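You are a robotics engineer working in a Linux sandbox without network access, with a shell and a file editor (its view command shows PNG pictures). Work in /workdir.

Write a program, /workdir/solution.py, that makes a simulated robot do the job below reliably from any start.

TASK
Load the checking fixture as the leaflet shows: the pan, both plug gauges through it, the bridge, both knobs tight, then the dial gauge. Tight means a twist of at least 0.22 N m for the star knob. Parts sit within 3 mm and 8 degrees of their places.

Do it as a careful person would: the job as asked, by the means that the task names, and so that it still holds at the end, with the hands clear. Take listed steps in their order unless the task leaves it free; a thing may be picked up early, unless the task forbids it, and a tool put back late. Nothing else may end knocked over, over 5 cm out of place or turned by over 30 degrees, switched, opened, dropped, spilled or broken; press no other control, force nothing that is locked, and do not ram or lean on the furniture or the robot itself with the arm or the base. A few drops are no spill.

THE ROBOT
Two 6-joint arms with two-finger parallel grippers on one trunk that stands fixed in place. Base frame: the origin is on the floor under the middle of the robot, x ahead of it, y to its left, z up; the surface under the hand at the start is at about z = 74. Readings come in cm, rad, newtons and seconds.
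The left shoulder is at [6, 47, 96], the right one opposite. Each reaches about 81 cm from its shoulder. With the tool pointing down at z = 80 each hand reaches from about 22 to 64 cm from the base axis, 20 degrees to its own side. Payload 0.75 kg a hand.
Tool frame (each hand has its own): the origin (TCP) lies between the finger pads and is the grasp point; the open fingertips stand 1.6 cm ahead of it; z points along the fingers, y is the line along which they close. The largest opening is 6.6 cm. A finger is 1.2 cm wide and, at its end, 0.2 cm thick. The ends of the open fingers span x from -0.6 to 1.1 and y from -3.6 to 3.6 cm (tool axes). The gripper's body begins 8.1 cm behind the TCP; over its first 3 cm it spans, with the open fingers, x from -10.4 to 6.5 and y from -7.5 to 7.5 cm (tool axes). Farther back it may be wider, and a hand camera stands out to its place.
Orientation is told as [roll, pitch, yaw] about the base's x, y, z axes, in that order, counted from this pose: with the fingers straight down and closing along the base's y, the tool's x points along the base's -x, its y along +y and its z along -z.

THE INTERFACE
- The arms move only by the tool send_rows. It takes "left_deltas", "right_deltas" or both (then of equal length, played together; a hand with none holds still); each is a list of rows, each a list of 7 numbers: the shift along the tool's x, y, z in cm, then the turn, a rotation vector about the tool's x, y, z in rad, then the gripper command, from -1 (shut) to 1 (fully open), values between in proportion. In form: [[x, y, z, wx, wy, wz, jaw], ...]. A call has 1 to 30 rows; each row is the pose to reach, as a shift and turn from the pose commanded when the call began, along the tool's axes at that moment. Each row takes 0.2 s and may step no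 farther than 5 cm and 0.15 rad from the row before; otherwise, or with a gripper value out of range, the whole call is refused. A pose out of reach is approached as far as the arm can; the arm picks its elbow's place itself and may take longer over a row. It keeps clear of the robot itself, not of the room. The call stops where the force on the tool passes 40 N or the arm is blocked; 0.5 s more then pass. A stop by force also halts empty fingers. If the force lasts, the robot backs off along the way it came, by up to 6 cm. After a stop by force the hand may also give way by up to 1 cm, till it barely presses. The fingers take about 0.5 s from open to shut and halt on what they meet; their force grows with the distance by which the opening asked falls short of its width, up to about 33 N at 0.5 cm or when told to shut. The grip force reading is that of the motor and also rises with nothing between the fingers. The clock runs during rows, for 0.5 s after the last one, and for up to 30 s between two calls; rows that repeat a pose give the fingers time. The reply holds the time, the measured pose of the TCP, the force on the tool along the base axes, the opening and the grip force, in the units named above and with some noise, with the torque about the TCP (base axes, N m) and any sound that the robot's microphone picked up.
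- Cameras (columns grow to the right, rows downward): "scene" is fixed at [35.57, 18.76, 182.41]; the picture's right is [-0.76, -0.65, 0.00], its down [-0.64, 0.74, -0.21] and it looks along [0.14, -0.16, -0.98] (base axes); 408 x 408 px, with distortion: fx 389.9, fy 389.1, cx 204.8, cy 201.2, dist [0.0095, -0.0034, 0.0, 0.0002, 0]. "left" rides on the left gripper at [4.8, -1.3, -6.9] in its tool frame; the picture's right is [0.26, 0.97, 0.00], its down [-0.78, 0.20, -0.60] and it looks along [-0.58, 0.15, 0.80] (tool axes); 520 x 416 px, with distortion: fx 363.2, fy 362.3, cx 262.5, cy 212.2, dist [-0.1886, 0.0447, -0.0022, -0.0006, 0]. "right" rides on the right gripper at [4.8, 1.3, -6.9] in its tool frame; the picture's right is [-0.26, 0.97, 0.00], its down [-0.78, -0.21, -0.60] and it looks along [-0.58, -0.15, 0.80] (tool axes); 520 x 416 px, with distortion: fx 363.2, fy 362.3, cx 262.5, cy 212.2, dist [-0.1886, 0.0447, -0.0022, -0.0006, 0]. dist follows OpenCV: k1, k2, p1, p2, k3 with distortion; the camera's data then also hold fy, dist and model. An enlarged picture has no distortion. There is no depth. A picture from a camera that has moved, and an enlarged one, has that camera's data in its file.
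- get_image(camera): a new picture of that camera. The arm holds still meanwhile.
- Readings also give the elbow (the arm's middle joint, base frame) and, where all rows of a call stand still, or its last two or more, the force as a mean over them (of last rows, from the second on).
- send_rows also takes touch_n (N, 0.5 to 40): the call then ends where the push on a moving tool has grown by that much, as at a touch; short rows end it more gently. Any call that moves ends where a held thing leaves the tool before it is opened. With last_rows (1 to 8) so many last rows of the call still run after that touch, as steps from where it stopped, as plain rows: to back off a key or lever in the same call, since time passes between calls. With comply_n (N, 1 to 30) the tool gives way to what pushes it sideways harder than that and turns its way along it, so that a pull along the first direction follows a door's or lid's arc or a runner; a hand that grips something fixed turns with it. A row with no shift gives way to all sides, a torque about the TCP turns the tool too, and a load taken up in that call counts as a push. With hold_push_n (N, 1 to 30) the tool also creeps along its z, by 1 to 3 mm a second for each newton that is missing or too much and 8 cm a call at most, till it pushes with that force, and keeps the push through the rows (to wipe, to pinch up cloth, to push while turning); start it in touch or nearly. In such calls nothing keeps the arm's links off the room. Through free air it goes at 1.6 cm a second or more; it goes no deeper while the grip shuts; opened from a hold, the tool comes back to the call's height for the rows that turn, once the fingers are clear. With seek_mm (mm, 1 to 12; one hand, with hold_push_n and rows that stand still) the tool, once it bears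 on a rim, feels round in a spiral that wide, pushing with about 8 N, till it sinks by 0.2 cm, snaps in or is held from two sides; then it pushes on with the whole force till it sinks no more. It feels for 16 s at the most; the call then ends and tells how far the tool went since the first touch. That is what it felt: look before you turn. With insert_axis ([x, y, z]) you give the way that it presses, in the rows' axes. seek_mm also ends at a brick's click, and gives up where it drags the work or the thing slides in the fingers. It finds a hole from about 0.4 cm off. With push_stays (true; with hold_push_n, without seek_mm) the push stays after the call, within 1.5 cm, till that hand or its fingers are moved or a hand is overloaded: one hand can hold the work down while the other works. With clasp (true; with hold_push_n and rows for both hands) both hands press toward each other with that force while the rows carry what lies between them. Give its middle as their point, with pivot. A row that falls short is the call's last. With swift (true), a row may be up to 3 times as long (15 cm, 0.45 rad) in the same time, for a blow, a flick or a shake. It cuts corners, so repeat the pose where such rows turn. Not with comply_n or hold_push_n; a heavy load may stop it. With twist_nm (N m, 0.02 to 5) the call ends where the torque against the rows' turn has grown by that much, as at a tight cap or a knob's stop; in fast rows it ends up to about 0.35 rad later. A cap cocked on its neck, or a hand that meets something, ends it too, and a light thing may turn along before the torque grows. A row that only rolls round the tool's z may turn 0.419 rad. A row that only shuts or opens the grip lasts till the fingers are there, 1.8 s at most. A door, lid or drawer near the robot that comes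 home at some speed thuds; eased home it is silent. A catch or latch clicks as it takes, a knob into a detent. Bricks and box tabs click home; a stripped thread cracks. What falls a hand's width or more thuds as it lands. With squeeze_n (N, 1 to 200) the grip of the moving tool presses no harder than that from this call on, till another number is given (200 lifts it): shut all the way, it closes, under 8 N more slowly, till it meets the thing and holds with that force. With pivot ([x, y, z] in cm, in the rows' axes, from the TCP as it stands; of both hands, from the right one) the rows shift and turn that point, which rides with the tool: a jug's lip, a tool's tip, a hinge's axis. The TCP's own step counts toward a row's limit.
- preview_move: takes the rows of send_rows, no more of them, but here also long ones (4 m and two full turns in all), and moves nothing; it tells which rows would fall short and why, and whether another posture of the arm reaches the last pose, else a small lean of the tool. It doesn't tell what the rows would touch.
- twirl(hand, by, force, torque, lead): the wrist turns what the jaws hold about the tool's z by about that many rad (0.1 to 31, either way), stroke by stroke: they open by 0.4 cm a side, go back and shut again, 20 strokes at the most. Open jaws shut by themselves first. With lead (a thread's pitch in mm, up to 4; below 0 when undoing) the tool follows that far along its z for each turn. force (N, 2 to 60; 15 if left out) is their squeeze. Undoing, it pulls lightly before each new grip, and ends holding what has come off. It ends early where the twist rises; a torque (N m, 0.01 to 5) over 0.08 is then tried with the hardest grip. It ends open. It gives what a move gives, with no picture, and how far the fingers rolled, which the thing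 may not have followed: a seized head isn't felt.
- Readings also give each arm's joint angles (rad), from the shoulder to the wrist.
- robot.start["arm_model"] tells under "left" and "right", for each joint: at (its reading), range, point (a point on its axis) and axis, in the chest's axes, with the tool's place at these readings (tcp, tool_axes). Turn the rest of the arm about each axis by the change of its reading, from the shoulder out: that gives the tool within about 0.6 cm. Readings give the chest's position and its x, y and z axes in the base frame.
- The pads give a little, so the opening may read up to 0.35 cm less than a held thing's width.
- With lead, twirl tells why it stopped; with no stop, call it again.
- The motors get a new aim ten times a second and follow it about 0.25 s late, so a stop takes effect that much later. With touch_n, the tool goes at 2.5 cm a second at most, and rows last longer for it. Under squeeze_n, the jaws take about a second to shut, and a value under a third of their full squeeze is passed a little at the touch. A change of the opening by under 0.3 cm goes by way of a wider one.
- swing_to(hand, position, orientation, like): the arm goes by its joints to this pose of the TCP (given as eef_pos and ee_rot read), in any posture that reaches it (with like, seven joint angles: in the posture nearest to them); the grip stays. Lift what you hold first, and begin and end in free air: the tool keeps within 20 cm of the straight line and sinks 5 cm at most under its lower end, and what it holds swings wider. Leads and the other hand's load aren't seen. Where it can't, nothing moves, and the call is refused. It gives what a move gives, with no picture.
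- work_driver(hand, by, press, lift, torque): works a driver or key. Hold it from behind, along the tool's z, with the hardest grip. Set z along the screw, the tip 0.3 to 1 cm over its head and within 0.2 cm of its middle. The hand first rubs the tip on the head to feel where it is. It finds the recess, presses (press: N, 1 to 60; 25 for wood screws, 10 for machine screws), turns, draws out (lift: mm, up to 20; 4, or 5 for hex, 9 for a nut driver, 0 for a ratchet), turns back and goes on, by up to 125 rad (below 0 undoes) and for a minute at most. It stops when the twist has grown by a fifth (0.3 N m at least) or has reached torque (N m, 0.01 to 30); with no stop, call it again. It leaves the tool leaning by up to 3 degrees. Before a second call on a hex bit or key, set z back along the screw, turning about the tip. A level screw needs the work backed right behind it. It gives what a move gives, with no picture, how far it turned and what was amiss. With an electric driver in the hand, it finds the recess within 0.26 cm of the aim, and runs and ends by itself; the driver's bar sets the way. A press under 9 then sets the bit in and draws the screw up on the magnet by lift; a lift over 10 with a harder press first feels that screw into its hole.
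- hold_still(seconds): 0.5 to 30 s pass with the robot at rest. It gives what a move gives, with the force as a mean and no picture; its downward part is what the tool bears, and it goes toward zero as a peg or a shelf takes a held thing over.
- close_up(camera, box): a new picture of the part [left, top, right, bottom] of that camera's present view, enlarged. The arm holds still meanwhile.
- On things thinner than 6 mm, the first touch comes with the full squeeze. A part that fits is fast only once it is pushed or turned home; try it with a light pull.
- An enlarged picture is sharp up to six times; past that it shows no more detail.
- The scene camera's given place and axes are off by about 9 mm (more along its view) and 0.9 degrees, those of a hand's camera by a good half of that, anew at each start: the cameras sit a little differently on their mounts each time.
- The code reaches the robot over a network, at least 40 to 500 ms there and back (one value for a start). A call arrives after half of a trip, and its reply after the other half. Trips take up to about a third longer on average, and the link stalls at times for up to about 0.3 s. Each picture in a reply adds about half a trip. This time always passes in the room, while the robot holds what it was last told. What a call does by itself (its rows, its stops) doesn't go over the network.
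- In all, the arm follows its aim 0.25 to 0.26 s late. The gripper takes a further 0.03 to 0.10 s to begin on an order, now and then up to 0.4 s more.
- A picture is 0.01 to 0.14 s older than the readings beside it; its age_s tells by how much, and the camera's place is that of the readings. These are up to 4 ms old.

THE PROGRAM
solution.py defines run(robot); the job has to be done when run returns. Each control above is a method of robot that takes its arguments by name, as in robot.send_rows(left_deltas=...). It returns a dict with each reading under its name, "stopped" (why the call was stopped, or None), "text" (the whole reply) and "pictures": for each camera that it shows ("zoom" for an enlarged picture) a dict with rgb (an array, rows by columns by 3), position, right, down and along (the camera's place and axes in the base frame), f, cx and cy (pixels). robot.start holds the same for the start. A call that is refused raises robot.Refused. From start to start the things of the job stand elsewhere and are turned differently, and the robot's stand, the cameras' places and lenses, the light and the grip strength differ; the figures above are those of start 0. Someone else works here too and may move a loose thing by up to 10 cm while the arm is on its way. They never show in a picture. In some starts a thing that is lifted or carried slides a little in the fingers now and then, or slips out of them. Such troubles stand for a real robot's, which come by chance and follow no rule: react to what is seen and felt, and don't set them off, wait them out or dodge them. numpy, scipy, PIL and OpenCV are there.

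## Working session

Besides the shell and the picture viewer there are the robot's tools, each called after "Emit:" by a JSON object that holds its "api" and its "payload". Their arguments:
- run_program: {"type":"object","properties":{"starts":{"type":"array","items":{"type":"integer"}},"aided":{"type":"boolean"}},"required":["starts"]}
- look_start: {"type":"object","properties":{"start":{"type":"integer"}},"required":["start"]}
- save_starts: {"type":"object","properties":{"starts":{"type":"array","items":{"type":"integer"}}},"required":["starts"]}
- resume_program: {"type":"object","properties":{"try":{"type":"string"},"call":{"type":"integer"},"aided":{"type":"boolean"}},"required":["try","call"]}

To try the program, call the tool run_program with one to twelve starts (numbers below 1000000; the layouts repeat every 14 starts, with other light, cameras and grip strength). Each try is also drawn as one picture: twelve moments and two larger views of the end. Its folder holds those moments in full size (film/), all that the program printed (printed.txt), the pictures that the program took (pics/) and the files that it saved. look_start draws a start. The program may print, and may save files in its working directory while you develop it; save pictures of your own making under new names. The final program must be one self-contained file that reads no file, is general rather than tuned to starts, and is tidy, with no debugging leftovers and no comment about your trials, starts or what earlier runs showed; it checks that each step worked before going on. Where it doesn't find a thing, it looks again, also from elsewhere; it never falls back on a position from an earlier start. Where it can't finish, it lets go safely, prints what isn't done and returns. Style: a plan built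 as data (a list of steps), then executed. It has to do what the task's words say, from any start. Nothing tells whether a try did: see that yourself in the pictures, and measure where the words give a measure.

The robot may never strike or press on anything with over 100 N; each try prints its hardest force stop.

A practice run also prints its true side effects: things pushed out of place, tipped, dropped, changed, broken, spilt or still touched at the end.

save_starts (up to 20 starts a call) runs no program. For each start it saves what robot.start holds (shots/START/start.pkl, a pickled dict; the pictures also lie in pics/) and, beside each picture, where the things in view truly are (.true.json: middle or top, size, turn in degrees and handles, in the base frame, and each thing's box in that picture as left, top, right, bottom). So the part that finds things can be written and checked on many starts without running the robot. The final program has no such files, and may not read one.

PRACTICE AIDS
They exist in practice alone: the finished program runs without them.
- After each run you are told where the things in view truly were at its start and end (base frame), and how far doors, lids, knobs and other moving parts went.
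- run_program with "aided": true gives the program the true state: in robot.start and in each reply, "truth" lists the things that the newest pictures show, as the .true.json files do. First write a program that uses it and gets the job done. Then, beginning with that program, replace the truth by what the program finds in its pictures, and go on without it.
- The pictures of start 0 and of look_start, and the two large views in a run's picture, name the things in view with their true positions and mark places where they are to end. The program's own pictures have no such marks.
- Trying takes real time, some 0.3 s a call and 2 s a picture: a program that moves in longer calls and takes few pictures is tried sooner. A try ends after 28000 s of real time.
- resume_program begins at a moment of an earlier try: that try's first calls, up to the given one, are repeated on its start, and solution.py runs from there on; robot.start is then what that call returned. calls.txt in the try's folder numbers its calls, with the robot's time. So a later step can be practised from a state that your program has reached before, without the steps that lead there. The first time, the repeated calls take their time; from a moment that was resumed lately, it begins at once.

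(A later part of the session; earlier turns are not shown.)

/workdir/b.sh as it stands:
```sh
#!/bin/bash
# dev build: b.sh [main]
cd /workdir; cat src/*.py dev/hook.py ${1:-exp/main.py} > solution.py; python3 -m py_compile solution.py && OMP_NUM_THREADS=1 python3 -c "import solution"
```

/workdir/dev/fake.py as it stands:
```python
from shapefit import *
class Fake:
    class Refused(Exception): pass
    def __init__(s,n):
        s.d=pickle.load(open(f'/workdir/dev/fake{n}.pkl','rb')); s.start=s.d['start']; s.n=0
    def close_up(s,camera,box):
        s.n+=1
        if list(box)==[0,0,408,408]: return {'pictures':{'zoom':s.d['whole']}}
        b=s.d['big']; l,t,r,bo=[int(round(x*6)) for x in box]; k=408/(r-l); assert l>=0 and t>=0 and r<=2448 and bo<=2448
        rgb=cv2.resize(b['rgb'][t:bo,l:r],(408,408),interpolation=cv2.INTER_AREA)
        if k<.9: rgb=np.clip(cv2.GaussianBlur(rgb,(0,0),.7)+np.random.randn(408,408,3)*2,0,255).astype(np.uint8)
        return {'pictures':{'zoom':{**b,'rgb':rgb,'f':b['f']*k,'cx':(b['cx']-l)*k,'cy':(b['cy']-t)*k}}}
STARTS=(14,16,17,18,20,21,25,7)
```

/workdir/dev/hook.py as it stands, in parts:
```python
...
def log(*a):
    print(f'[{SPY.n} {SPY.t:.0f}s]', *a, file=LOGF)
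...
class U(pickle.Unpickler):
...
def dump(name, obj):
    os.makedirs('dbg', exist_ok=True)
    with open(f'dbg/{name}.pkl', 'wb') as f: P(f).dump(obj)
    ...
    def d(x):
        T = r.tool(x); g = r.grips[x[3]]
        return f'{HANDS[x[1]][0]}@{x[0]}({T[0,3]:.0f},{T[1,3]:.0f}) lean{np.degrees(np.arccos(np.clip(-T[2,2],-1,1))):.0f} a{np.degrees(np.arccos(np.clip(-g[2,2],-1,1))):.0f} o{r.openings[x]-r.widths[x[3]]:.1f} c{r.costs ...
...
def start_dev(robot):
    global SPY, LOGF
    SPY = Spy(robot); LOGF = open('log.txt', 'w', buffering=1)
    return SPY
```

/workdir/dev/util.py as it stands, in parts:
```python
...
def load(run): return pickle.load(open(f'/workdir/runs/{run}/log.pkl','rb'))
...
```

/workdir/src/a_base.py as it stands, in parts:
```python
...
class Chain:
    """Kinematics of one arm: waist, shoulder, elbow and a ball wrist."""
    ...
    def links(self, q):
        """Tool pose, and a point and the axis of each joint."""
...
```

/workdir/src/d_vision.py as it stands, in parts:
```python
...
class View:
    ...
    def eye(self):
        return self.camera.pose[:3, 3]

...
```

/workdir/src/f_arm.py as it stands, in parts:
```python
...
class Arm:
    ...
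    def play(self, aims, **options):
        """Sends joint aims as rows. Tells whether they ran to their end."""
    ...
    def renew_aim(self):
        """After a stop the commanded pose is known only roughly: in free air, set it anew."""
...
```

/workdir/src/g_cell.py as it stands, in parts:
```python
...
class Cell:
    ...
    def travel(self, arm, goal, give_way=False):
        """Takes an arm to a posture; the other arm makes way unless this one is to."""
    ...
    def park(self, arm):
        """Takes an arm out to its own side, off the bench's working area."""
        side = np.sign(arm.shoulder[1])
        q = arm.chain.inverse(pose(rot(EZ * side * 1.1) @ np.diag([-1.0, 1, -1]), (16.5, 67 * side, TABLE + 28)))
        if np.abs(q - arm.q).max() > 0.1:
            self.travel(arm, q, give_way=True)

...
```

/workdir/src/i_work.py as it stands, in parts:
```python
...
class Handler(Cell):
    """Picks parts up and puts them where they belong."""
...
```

View /workdir/dev/t.png

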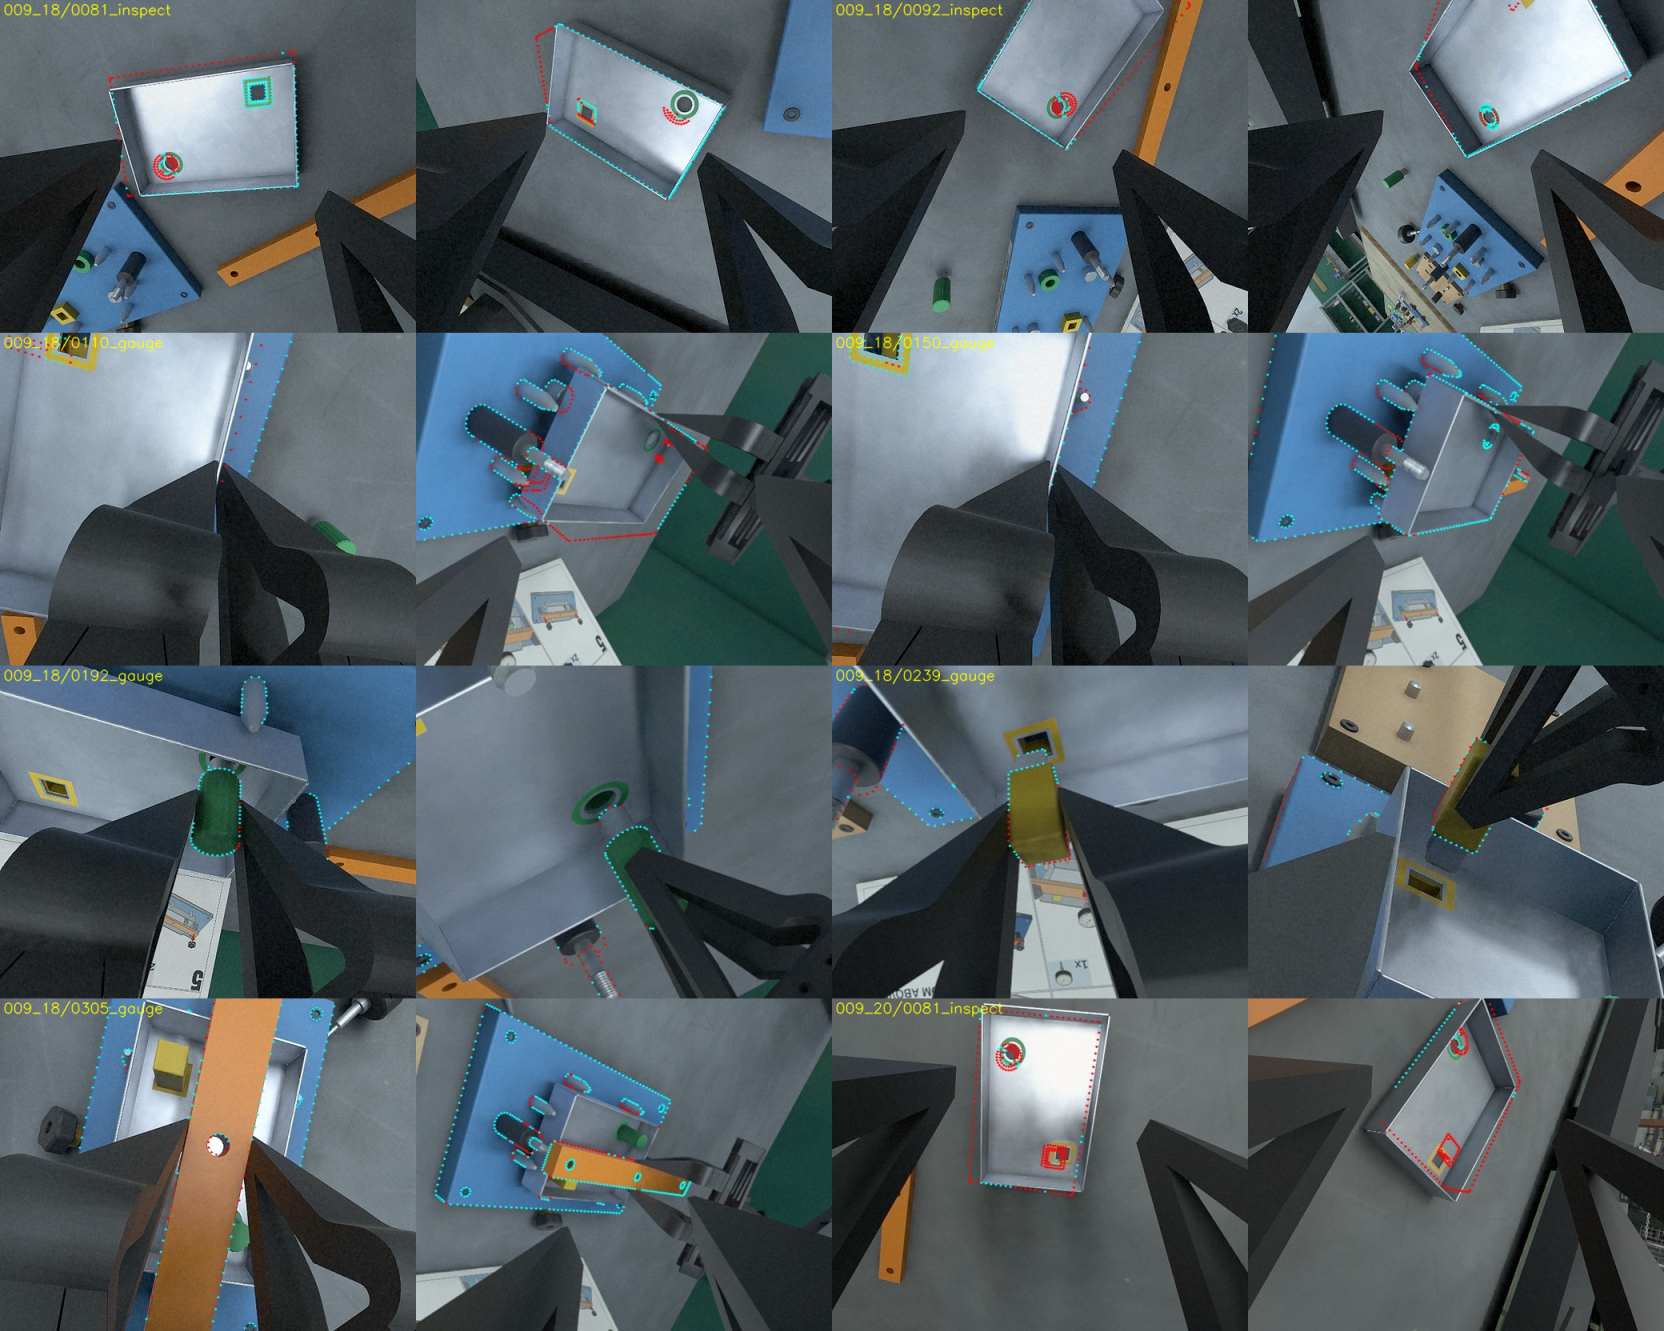

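```bash
cd /workdir; cat > exp/m2.py <<'E'
def run(robot):
    spy=start_dev(robot); D=[]
    try:
        c=Handler(spy); a=c.arms[1]; c.park(c.arms[0])
        def rec(tag):
            r=spy.last; D.append((tag,a.aim.copy(),a.reading.copy(),np.array(r['right_wrist_force']),np.array(r['right_wrist_torque']),r['time_s']))
        for q0 in ([0.787,1.031,0.7,-0.25,1.112,0.89],[0.6,0.4,1.6,0.1,1.1,0.3]):
            c.travel(a,np.array(q0)); a.renew_aim(); rec('arrive')
            for k in range(8): a.play([a.aim]*(1+k%2)); rec('same')
            for j in (4,3,1):
                for s in (1,-1):
                    for k in range(8):
                        a.play([a.aim+np.eye(6)[j]*s*np.radians(.15 if j>1 else .4)]*2); rec(f'j{j}{s:+d}')
            for k in range(8):
                a.play([a.aim+np.eye(6)[5]*1e-4]*2); rec('tiny')
    except Exception:
        log(traceback.format_exc())
    pickle.dump((D,a.chain.sign),open('d.pkl','wb'))
E
./b.sh exp/m2.py
```

```text
(no output)
```

Emit:
{"api": "run_program", "payload": {"starts": [18], "aided": true}}

```text
start 18: the program ran to its end; ended at 140 s after 135 calls; force stops 0; side effects: none; picture: runs/010_start18/film.png
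truly, at the start (base frame, cm): cover pan middle [43.9, 24.3, 75.4], turned 67.0 degrees; round plug gauge middle [36.4, 3.1, 76.2], turned -119.0 degrees; square plug gauge middle [44.7, -30.1, 76.2], turned -124.0 degrees; clamp bridge middle [57.9, 28.8, 74.6], turned -84.0 degrees; dial gauge middle [42.1, -14.8, 75.3], turned -35.0 degrees; star knob middle [61.7, -0.4, 75.2], turned -82.0 degrees; star knob middle [62.0, -33.0, 75.0], turned -145.0 degrees
truly, at the end (base frame, cm): cover pan middle [43.9, 24.3, 75.4], turned 67.0 degrees; round plug gauge middle [36.4, 3.1, 76.2], turned -119.0 degrees; square plug gauge middle [44.7, -30.1, 76.2], turned -124.0 degrees; clamp bridge middle [57.9, 28.8, 74.6], turned -84.0 degrees; dial gauge middle [42.1, -14.8, 75.3], turned -35.0 degrees; star knob middle [61.7, -0.4, 75.2], turned -82.0 degrees; star knob middle [62.0, -33.0, 75.0], turned -145.0 degrees; leaflet middle [78.2, -10.3, 87.3], turned -89.0 degrees
```

```bash
cd /workdir/dev; export OMP_NUM_THREADS=1; cat > t_j.py <<'E'
from fake import *
D,_=pickle.load(open(sorted(glob.glob('../runs/*_start18/d.pkl'))[-1],'rb')); st=Fake(18).start
ch=Chain(st['arm_model']['right'],st['chest position']); np.set_printoptions(precision=2,suppress=True,linewidth=200,floatmode='fixed',sign=' ')
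for tag,aim,q,F,T,t in D[:65]:
    if tag=='arrive': a0=aim
    tool,P,A=ch.links(q); tau=(np.cross(A,tool[:3,3]-P)/100)@F+A@T
    print(f'{tag:6s} aim {np.degrees(aim-a0)[[1,3,4]]} q {np.degrees(q-a0)} tau {tau}')
E
python3 t_j.py
```

```text
arrive aim [ 0.00  0.00  0.00] q [-0.01  1.80  0.20  0.17  0.06  0.05] tau [ 0.82 -0.43 -1.41  0.09 -1.36  0.02]
same   aim [ 0.00  0.00  0.00] q [-0.01  1.80  0.20  0.17  0.06  0.05] tau [ 0.31 -0.49 -1.05 -0.06 -0.95 -0.02]
same   aim [ 0.00  0.00  0.00] q [-0.01  1.80  0.20  0.17  0.06  0.05] tau [ 0.40 -0.20 -0.96 -0.01 -1.00 -0.04]
same   aim [ 0.00  0.00  0.00] q [-0.01  1.76  0.28  0.17  0.04  0.05] tau [ 0.47  0.07 -0.65  0.06 -0.78 -0.01]
same   aim [ 0.00  0.00  0.00] q [-0.00  1.76  0.28  0.14  0.05  0.06] tau [ 0.03  0.64 -0.27 -0.03 -0.66 -0.05]
same   aim [ 0.00  0.00  0.00] q [-0.01  1.75  0.28  0.14  0.05  0.05] tau [-0.19 -0.16 -0.85 -0.17 -0.89 -0.02]
same   aim [ 0.00  0.00  0.00] q [ 0.00  1.75  0.26  0.14  0.13  0.05] tau [ 0.08  0.33 -0.55 -0.07 -0.81 -0.03]
same   aim [ 0.00  0.00  0.00] q [ 0.00  1.72  0.29  0.15  0.12  0.05] tau [ 0.36  0.29 -0.58  0.00 -0.82 -0.04]
same   aim [ 0.00  0.00  0.00] q [ 0.00  1.72  0.29  0.15  0.13  0.05] tau [ 0.28 -0.28 -0.64  0.01 -0.57  0.02]
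j4+1   aim [ 0.00  0.00  0.15] q [ 0.00  1.72  0.29  0.15  0.13  0.05] tau [ 0.37 -0.78 -1.53 -0.06 -1.27 -0.01]
j4+1   aim [ 0.00  0.00  0.30] q [-0.00  1.71  0.30  0.15  0.13  0.05] tau [-0.16 -0.26 -1.06 -0.16 -1.02 -0.02]
j4+1   aim [ 0.00  0.00  0.45] q [-0.01  1.70  0.49  0.05  0.56  0.05] tau [-0.43  1.15  1.94  0.16  1.43  0.02]
j4+1   aim [ 0.00  0.00  0.60] q [-0.01  1.69  0.48  0.04  0.56  0.05] tau [-0.63  1.62  1.89  0.09  1.20  0.04]
j4+1   aim [ 0.00  0.00  0.75] q [-0.01  1.69  0.43  0.04  0.57  0.05] tau [-0.37  1.85  1.69  0.17  0.84  0.05]
j4+1   aim [ 0.00  0.00  0.90] q [ 0.00  1.74  0.31  0.05  0.65  0.05] tau [ 0.54 -1.15 -2.16  0.04 -1.75  0.01]
j4+1   aim [ 0.00  0.00  1.05] q [ 0.00  1.67 -0.40  0.18  1.53 -0.22] tau [ 0.15 -1.45 -2.04 -0.18 -1.45 -0.03]
j4+1   aim [ 0.00  0.00  1.20] q [-0.03  1.69  0.30  0.25  1.35 -0.28] tau [ 0.55 -1.79 -2.86 -0.16 -2.14 -0.05]
j4-1   aim [ 0.00  0.00  1.05] q [-0.03  1.65  0.38  0.25  1.33 -0.27] tau [-0.12  0.01  0.15 -0.07  0.17 -0.06]
j4-1   aim [ 0.00  0.00  0.90] q [-0.02  1.60 -0.10  0.24  1.40 -0.25] tau [-0.26  1.70  2.78  0.13  2.12  0.01]
j4-1   aim [ 0.00  0.00  0.75] q [-0.00  1.61 -0.62  0.27  1.73 -0.25] tau [ 0.43 -1.34 -0.90 -0.05 -0.22 -0.02]
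j4-1   aim [ 0.00  0.00  0.60] q [-0.01  1.61 -0.59  0.27  1.66 -0.25] tau [-0.01 -0.23 -0.10 -0.09  0.09 -0.04]
j4-1   aim [ 0.00  0.00  0.45] q [ 0.01  1.62 -0.59 -0.06  1.53 -0.06] tau [-0.91  0.42  0.90 -0.10  0.91 -0.00]
j4-1   aim [ 0.00  0.00  0.30] q [-0.00  1.66 -0.24  0.15  0.71  0.03] tau [ 0.52 -1.72 -2.34 -0.06 -1.62  0.01]
j4-1   aim [ 0.00  0.00  0.15] q [-0.00  1.60 -0.11  0.16  0.64  0.04] tau [-0.13  0.85  1.34  0.07  1.03 -0.00]
j4-1   aim [ 0.00  0.00  0.00] q [ 0.00  1.60 -0.12  0.16  0.64  0.04] tau [-0.55  0.86  1.22 -0.10  0.84 -0.05]
j3+1   aim [ 0.00  0.15  0.00] q [ 0.03  1.70  0.30  0.13  0.32  0.04] tau [ 0.56 -1.27 -2.64 -0.18 -2.18 -0.10]
j3+1   aim [ 0.00  0.30  0.00] q [ 0.03  1.64  0.28  0.14  0.22  0.05] tau [-1.08  1.58  2.73 -0.13  2.16 -0.04]
j3+1   aim [ 0.00  0.45  0.00] q [ 0.05  1.62  0.18  0.14  0.23  0.04] tau [-0.36  1.96  2.77  0.07  1.94 -0.06]
j3+1   aim [ 0.00  0.60  0.00] q [ 0.03  1.66 -0.01  0.81  0.26 -0.07] tau [ 0.36  0.77  0.83  0.14  0.46 -0.01]
j3+1   aim [ 0.00  0.75  0.00] q [ 0.02  1.65 -0.01  0.82  0.25 -0.08] tau [ 0.11  0.05 -0.02 -0.01 -0.07 -0.01]
j3+1   aim [ 0.00  0.90  0.00] q [ 0.02  1.65 -0.01  0.83  0.26 -0.05] tau [-0.64  0.18  0.32 -0.17  0.24 -0.01]
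j3+1   aim [ 0.00  1.05  0.00] q [ 0.02  1.64 -0.01  0.83  0.26 -0.05] tau [-0.04  0.13  0.32 -0.01  0.24 -0.01]
j3+1   aim [ 0.00  1.20  0.00] q [ 0.06  1.71  0.68  1.35 -0.10 -0.04] tau [ 0.59 -1.56 -2.88 -0.14 -2.26 -0.03]
j3-1   aim [ 0.00  1.05  0.00] q [ 0.03  1.73  0.90  1.24 -0.36 -0.06] tau [ 0.63 -1.23 -2.60  0.05 -2.13  0.00]
j3-1   aim [ 0.00  0.90  0.00] q [ 0.02  1.68  1.00  1.24 -0.45 -0.06] tau [-0.33  1.93  1.89  0.09  1.06  0.00]
j3-1   aim [ 0.00  0.75  0.00] q [-0.01  1.54  0.28  1.24  0.11 -0.19] tau [-0.30  1.95  2.75  0.23  1.93  0.08]
j3-1   aim [ 0.00  0.60  0.00] q [ 0.01  1.52 -0.42  1.25  0.62 -0.36] tau [-0.31  1.63  3.03  0.18  2.43  0.01]
j3-1   aim [ 0.00  0.45  0.00] q [ 0.00  1.54 -0.50  1.23  0.65 -0.37] tau [ 0.01  1.26  2.48  0.23  1.99  0.05]
j3-1   aim [ 0.00  0.30  0.00] q [-0.01  1.55 -0.53  1.13  0.66 -0.36] tau [-0.43  0.21  0.23 -0.02  0.15  0.02]
j3-1   aim [ 0.00  0.15  0.00] q [-0.01  1.60 -0.59  0.35  0.69 -0.33] tau [ 0.05 -0.66 -0.43  0.04 -0.11  0.03]
j3-1   aim [ 0.00  0.00  0.00] q [-0.00  1.61 -0.60  0.33  0.72 -0.24] tau [ 0.11 -0.64 -0.90 -0.00 -0.60  0.03]
j1+1   aim [ 0.40  0.00  0.00] q [-0.00  1.68 -0.21  0.27  0.05 -0.07] tau [ 0.45 -1.02 -1.43  0.05 -0.95 -0.00]
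j1+1   aim [ 0.80  0.00  0.00] q [ 0.01  1.72  0.49  0.28 -0.37 -0.06] tau [ 0.10 -2.07 -1.89 -0.20 -0.91 -0.03]
j1+1   aim [ 1.20  0.00  0.00] q [ 0.01  2.37 -0.22  0.33  0.26 -0.25] tau [-0.82  1.99  3.74  0.02  3.04  0.00]
j1+1   aim [ 1.60  0.00  0.00] q [ 0.02  2.44 -0.22  0.33  0.06 -0.23] tau [ 0.34 -1.80 -1.57 -0.08 -0.69  0.00]
j1+1   aim [ 2.00  0.00  0.00] q [ 0.02  2.52  0.49  0.33 -0.25 -0.26] tau [ 0.38 -1.77 -1.34 -0.10 -0.47 -0.05]
j1+1   aim [ 2.40  0.00  0.00] q [ 0.02  2.80  0.87  0.06 -0.49 -0.24] tau [-1.06  0.63  2.19 -0.09  2.02 -0.02]
j1+1   aim [ 2.80  0.00  0.00] q [ 0.01  3.30  0.41  0.05  0.03 -0.17] tau [ 0.05  0.02  0.94  0.04  1.03 -0.03]
j1+1   aim [ 3.20  0.00  0.00] q [ 0.02  3.77  0.38  0.05 -0.08 -0.22] tau [-0.39 -0.11  1.25 -0.09  1.46 -0.01]
j1-1   aim [ 2.80  0.00  0.00] q [-0.00  3.87  0.15  0.14  0.11 -0.36] tau [ 0.78 -2.89 -1.45 -0.12  0.01  0.01]
j1-1   aim [ 2.40  0.00  0.00] q [ 0.00  3.76 -0.42  0.27  0.54 -0.58] tau [-0.54  1.61  2.95  0.04  2.38  0.01]
j1-1   aim [ 2.00  0.00  0.00] q [-0.01  3.79 -0.75  0.29  0.72 -0.33] tau [ 0.50  0.11  0.19  0.10  0.24  0.01]
j1-1   aim [ 1.60  0.00  0.00] q [-0.01  3.84 -0.77  0.15  0.46 -0.27] tau [ 0.55 -1.65 -2.37 -0.09 -1.74 -0.04]
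j1-1   aim [ 1.20  0.00  0.00] q [-0.04  3.68 -0.79  0.28  0.73 -0.35] tau [-0.82  1.90  2.42 -0.07  1.63 -0.03]
j1-1   aim [ 0.80  0.00  0.00] q [-0.05  3.82  0.01  0.17  0.03 -0.17] tau [ 0.71 -0.83 -2.74 -0.08 -2.55 -0.01]
j1-1   aim [ 0.40  0.00  0.00] q [-0.05  3.72 -0.11  0.25  0.44 -0.25] tau [ 0.26  2.50  1.58  0.20  0.33 -0.03]
j1-1   aim [ 0.00  0.00  0.00] q [-0.04  3.09  0.19  0.04  0.14 -0.07] tau [ 0.27 -0.11 -2.07  0.02 -2.20  0.01]
tiny   aim [ 0.00  0.00  0.00] q [-0.04  3.05  0.20  0.05  0.15 -0.07] tau [ 0.21 -0.65 -2.43 -0.07 -2.33  0.03]
tiny   aim [ 0.00  0.00  0.00] q [-0.02  2.98  0.26  0.05  0.13 -0.06] tau [-0.58  0.96 -0.26 -0.04 -0.78  0.04]
tiny   aim [ 0.00  0.00  0.00] q [-0.01  2.96  0.25  0.04  0.11 -0.06] tau [-0.03  1.09 -0.28  0.04 -0.88  0.00]
tiny   aim [ 0.00  0.00  0.00] q [-0.01  2.94  0.19  0.05  0.13 -0.07] tau [ 0.01  0.43 -0.84  0.02 -1.18  0.03]
tiny   aim [ 0.00  0.00  0.00] q [-0.01  2.87  0.15  0.04  0.24 -0.08] tau [-0.05  2.39  1.69  0.21  0.52 -0.01]
tiny   aim [ 0.00  0.00  0.00] q [-0.00  2.88  0.05  0.03  0.24 -0.08] tau [ 0.61 -0.75 -2.83 -0.03 -2.71 -0.02]
tiny   aim [ 0.00  0.00  0.00] q [ 0.01  2.83  0.10  0.04  0.26 -0.08] tau [ 1.20  0.31 -1.65  0.30 -2.01  0.02]
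tiny   aim [ 0.00  0.00  0.00] q [ 0.02  2.81  0.09  0.04  0.27 -0.08] tau [ 0.60  0.77 -1.37  0.17 -1.93  0.03]
```

```bash
cd /workdir/dev; export OMP_NUM_THREADS=1; sed -i 's/in D\[:65\]:/in D[65:]:/; s/ tau {tau}/ F {F} T {T}/' t_j.py; python3 t_j.py | awk 'NR==1||NR>7' | head -52; grep -c . ../runs/010_start18/calls.txt; sed -n '14,17p' ../runs/010_start18/calls.txt | cut -c1-400
```

```text
arrive aim [ 0.00  0.00  0.00] q [ 0.07  1.28  0.38  0.03 -0.15  0.21] F [ 1.70  0.40 -1.10] T [ 0.10 -0.06  0.00]
same   aim [ 0.00  0.00  0.00] q [ 0.07  1.27  0.35  0.03 -0.06  0.21] F [ 1.70 -0.30 -1.10] T [ 0.08  0.00 -0.03]
same   aim [ 0.00  0.00  0.00] q [ 0.07  1.26  0.35  0.03 -0.05  0.21] F [ 0.00  0.20 -1.00] T [ 0.05 -0.03 -0.03]
j4+1   aim [ 0.00  0.00  0.15] q [ 0.06  1.25  0.35  0.03 -0.05  0.21] F [ 2.60  1.00  0.30] T [-0.01  0.09 -0.03]
j4+1   aim [ 0.00  0.00  0.30] q [ 0.07  1.25  0.36  0.03 -0.05  0.21] F [ 1.60  1.40 -0.20] T [ 0.03  0.03 -0.02]
j4+1   aim [ 0.00  0.00  0.45] q [ 0.07  1.24  0.34  0.04  0.36  0.11] F [-2.10 -1.90 -1.10] T [ 0.08 -0.18 -0.04]
j4+1   aim [ 0.00  0.00  0.60] q [ 0.06  1.24  0.34  0.04  0.36  0.11] F [ 2.10  1.80 -0.70] T [ 0.05  0.00 -0.01]
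j4+1   aim [ 0.00  0.00  0.75] q [ 0.05  1.21  0.37  0.04  0.36  0.11] F [ 4.50  2.90  0.80] T [ 0.01  0.09  0.00]
j4+1   aim [ 0.00  0.00  0.90] q [ 0.04  1.20  0.42 -0.14  0.60  0.13] F [ 1.90  1.50 -1.50] T [ 0.17 -0.14 -0.04]
j4+1   aim [ 0.00  0.00  1.05] q [ 0.04  1.22  0.41 -0.03  1.04  0.10] F [-1.20 -1.20 -2.20] T [ 0.09 -0.23  0.01]
j4+1   aim [ 0.00  0.00  1.20] q [ 0.03  1.22  0.38 -0.04  1.06  0.10] F [ 0.10  0.70 -1.30] T [ 0.05 -0.15  0.02]
j4-1   aim [ 0.00  0.00  1.05] q [-0.01  1.23  0.35 -0.03  1.13  0.01] F [ 0.10  0.40 -1.20] T [-0.04 -0.11 -0.01]
j4-1   aim [ 0.00  0.00  0.90] q [-0.03  1.22  0.34 -0.03  1.13  0.03] F [-4.50 -2.10 -1.30] T [ 0.06 -0.17 -0.01]
j4-1   aim [ 0.00  0.00  0.75] q [-0.02  1.19  0.33 -0.01  0.76 -0.05] F [ 1.60  1.10  0.30] T [-0.12  0.22  0.02]
j4-1   aim [ 0.00  0.00  0.60] q [-0.02  1.19  0.33 -0.02  0.76 -0.05] F [ 1.40  2.00 -0.10] T [-0.10  0.24  0.01]
j4-1   aim [ 0.00  0.00  0.45] q [-0.02  1.18  0.32 -0.03  0.75 -0.06] F [-3.80 -1.60 -1.70] T [ 0.00  0.06 -0.02]
j4-1   aim [ 0.00  0.00  0.30] q [-0.03  1.18  0.30 -0.03  0.74 -0.06] F [-3.50 -1.90 -1.10] T [-0.06  0.12  0.00]
j4-1   aim [ 0.00  0.00  0.15] q [-0.06  1.19  0.28 -0.04  0.27 -0.08] F [ 1.50  1.50  0.60] T [-0.11  0.18  0.01]
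j4-1   aim [ 0.00  0.00  0.00] q [-0.06  1.19  0.26 -0.03  0.26 -0.08] F [-0.90 -1.00  0.50] T [-0.01  0.04 -0.01]
j3+1   aim [ 0.00  0.15  0.00] q [-0.06  1.18  0.26 -0.03  0.26 -0.08] F [-1.00 -0.30  0.20] T [-0.02  0.04 -0.02]
j3+1   aim [ 0.00  0.30  0.00] q [-0.05  1.18  0.25 -0.03  0.26 -0.07] F [-0.30 -1.50 -0.90] T [ 0.01  0.01  0.03]
j3+1   aim [ 0.00  0.45  0.00] q [-0.03  1.17  0.20  0.14  0.24 -0.09] F [-4.20 -1.90 -2.00] T [ 0.05 -0.14  0.02]
j3+1   aim [ 0.00  0.60  0.00] q [-0.04  1.19  0.16  0.37  0.29  0.12] F [ 0.60 -0.80 -0.50] T [-0.05 -0.06  0.02]
j3+1   aim [ 0.00  0.75  0.00] q [-0.02  1.20  0.14  0.54  0.26  0.10] F [-3.00 -1.40 -1.40] T [-0.03 -0.15  0.01]
j3+1   aim [ 0.00  0.90  0.00] q [-0.02  1.19  0.14  0.54  0.27  0.10] F [ 1.40  1.20 -0.70] T [-0.05 -0.03 -0.01]
j3+1   aim [ 0.00  1.05  0.00] q [-0.03  1.17  0.16  0.77  0.28  0.04] F [-2.90 -1.10 -0.90] T [-0.02 -0.10 -0.01]
j3+1   aim [ 0.00  1.20  0.00] q [-0.01  1.19  0.13  0.97  0.24  0.05] F [-1.50 -1.40 -1.50] T [ 0.01 -0.09  0.00]
j3-1   aim [ 0.00  1.05  0.00] q [-0.03  1.19  0.13  1.04  0.25 -0.08] F [-0.20  1.30  0.50] T [-0.11  0.02  0.05]
j3-1   aim [ 0.00  0.90  0.00] q [-0.02  1.20  0.11  0.96  0.24 -0.07] F [ 2.50  1.10  0.60] T [-0.08  0.26 -0.01]
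j3-1   aim [ 0.00  0.75  0.00] q [-0.01  1.20  0.14  0.97  0.20 -0.07] F [ 3.10  2.00  1.20] T [-0.05  0.19  0.00]
j3-1   aim [ 0.00  0.60  0.00] q [-0.02  1.18  0.19  0.96  0.17 -0.07] F [ 1.50  0.90  0.90] T [-0.06  0.18 -0.03]
j3-1   aim [ 0.00  0.45  0.00] q [-0.03  1.17  0.20  0.96  0.17 -0.07] F [ 0.80  1.10  0.50] T [-0.05  0.18  0.01]
j3-1   aim [ 0.00  0.30  0.00] q [-0.04  1.16  0.20  0.37  0.05  0.05] F [ 2.40  2.60  1.60] T [-0.10  0.18  0.00]
j3-1   aim [ 0.00  0.15  0.00] q [-0.04  1.16  0.24  0.37 -0.02  0.05] F [ 2.40  2.20  0.30] T [-0.04  0.22 -0.01]
j3-1   aim [ 0.00  0.00  0.00] q [-0.05  1.15  0.25  0.37 -0.02  0.05] F [ 2.40  0.60  1.00] T [-0.08  0.23  0.05]
j1+1   aim [ 0.40  0.00  0.00] q [-0.03  1.17  0.22  0.14  0.08  0.04] F [-0.50  0.10 -0.20] T [ 0.06  0.06 -0.02]
j1+1   aim [ 0.80  0.00  0.00] q [-0.07  1.19  0.23 -0.04  0.07  0.11] F [-2.80 -1.80  0.50] T [ 0.11  0.03 -0.04]
j1+1   aim [ 1.20  0.00  0.00] q [-0.06  1.20  0.28 -0.04 -0.01  0.11] F [ 0.30  0.60  3.20] T [-0.18  0.14  0.04]
j1+1   aim [ 1.60  0.00  0.00] q [-0.05  1.64  0.35 -0.05 -0.03  0.11] F [ 0.40 -0.20  3.00] T [-0.04  0.05  0.02]
j1+1   aim [ 2.00  0.00  0.00] q [-0.07  2.05  0.38 -0.05 -0.04  0.10] F [ 1.70 -0.50  1.60] T [-0.05  0.09 -0.02]
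j1+1   aim [ 2.40  0.00  0.00] q [-0.04  2.45  0.43 -0.05 -0.02  0.11] F [-0.30  0.50  2.70] T [-0.05  0.10 -0.01]
j1+1   aim [ 2.80  0.00  0.00] q [-0.05  3.10  0.45 -0.05 -0.02  0.11] F [-2.60 -2.50  0.80] T [ 0.06 -0.06 -0.04]
j1+1   aim [ 3.20  0.00  0.00] q [-0.05  3.18  0.44 -0.06 -0.01  0.04] F [ 1.00  0.10  4.00] T [-0.17  0.13  0.02]
j1-1   aim [ 2.80  0.00  0.00] q [-0.06  3.20  0.46 -0.05  0.22  0.04] F [-6.90 -3.70 -0.30] T [ 0.11 -0.20  0.02]
j1-1   aim [ 2.40  0.00  0.00] q [-0.06  3.20  0.41 -0.06 -0.05  0.03] F [-0.50 -1.00  0.70] T [-0.04  0.14 -0.02]
j1-1   aim [ 2.00  0.00  0.00] q [-0.06  3.21  0.36 -0.05  0.06  0.11] F [-2.80 -2.40 -1.40] T [ 0.19 -0.19 -0.03]
j1-1   aim [ 1.60  0.00  0.00] q [-0.05  3.20  0.34 -0.05  0.06  0.11] F [ 3.10  1.90 -0.30] T [-0.10  0.18  0.05]
j1-1   aim [ 1.20  0.00  0.00] q [-0.05  3.17  0.31 -0.05  0.06  0.11] F [ 3.40  2.70 -1.30] T [-0.14  0.20  0.03]
j1-1   aim [ 0.80  0.00  0.00] q [-0.05  3.15  0.29 -0.05  0.06  0.11] F [ 1.40  0.50 -2.80] T [ 0.04 -0.15  0.04]
j1-1   aim [ 0.40  0.00  0.00] q [-0.04  2.89  0.23  0.02  0.06  0.10] F [ 6.00  3.00 -2.30] T [-0.13  0.10  0.03]
j1-1   aim [ 0.00  0.00  0.00] q [-0.04  2.51  0.27  0.13  0.06  0.09] F [ 4.30  3.10 -3.20] T [-0.04  0.02  0.02]
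tiny   aim [ 0.00  0.00  0.00] q [-0.04  2.39  0.25  0.12  0.09  0.09] F [ 3.70  2.50 -2.00] T [-0.06 -0.06  0.04]
135
14 19.5 s send_rows
15 20.5 s send_rows
16 21.5 s send_rows
17 22.5 s send_rows
```

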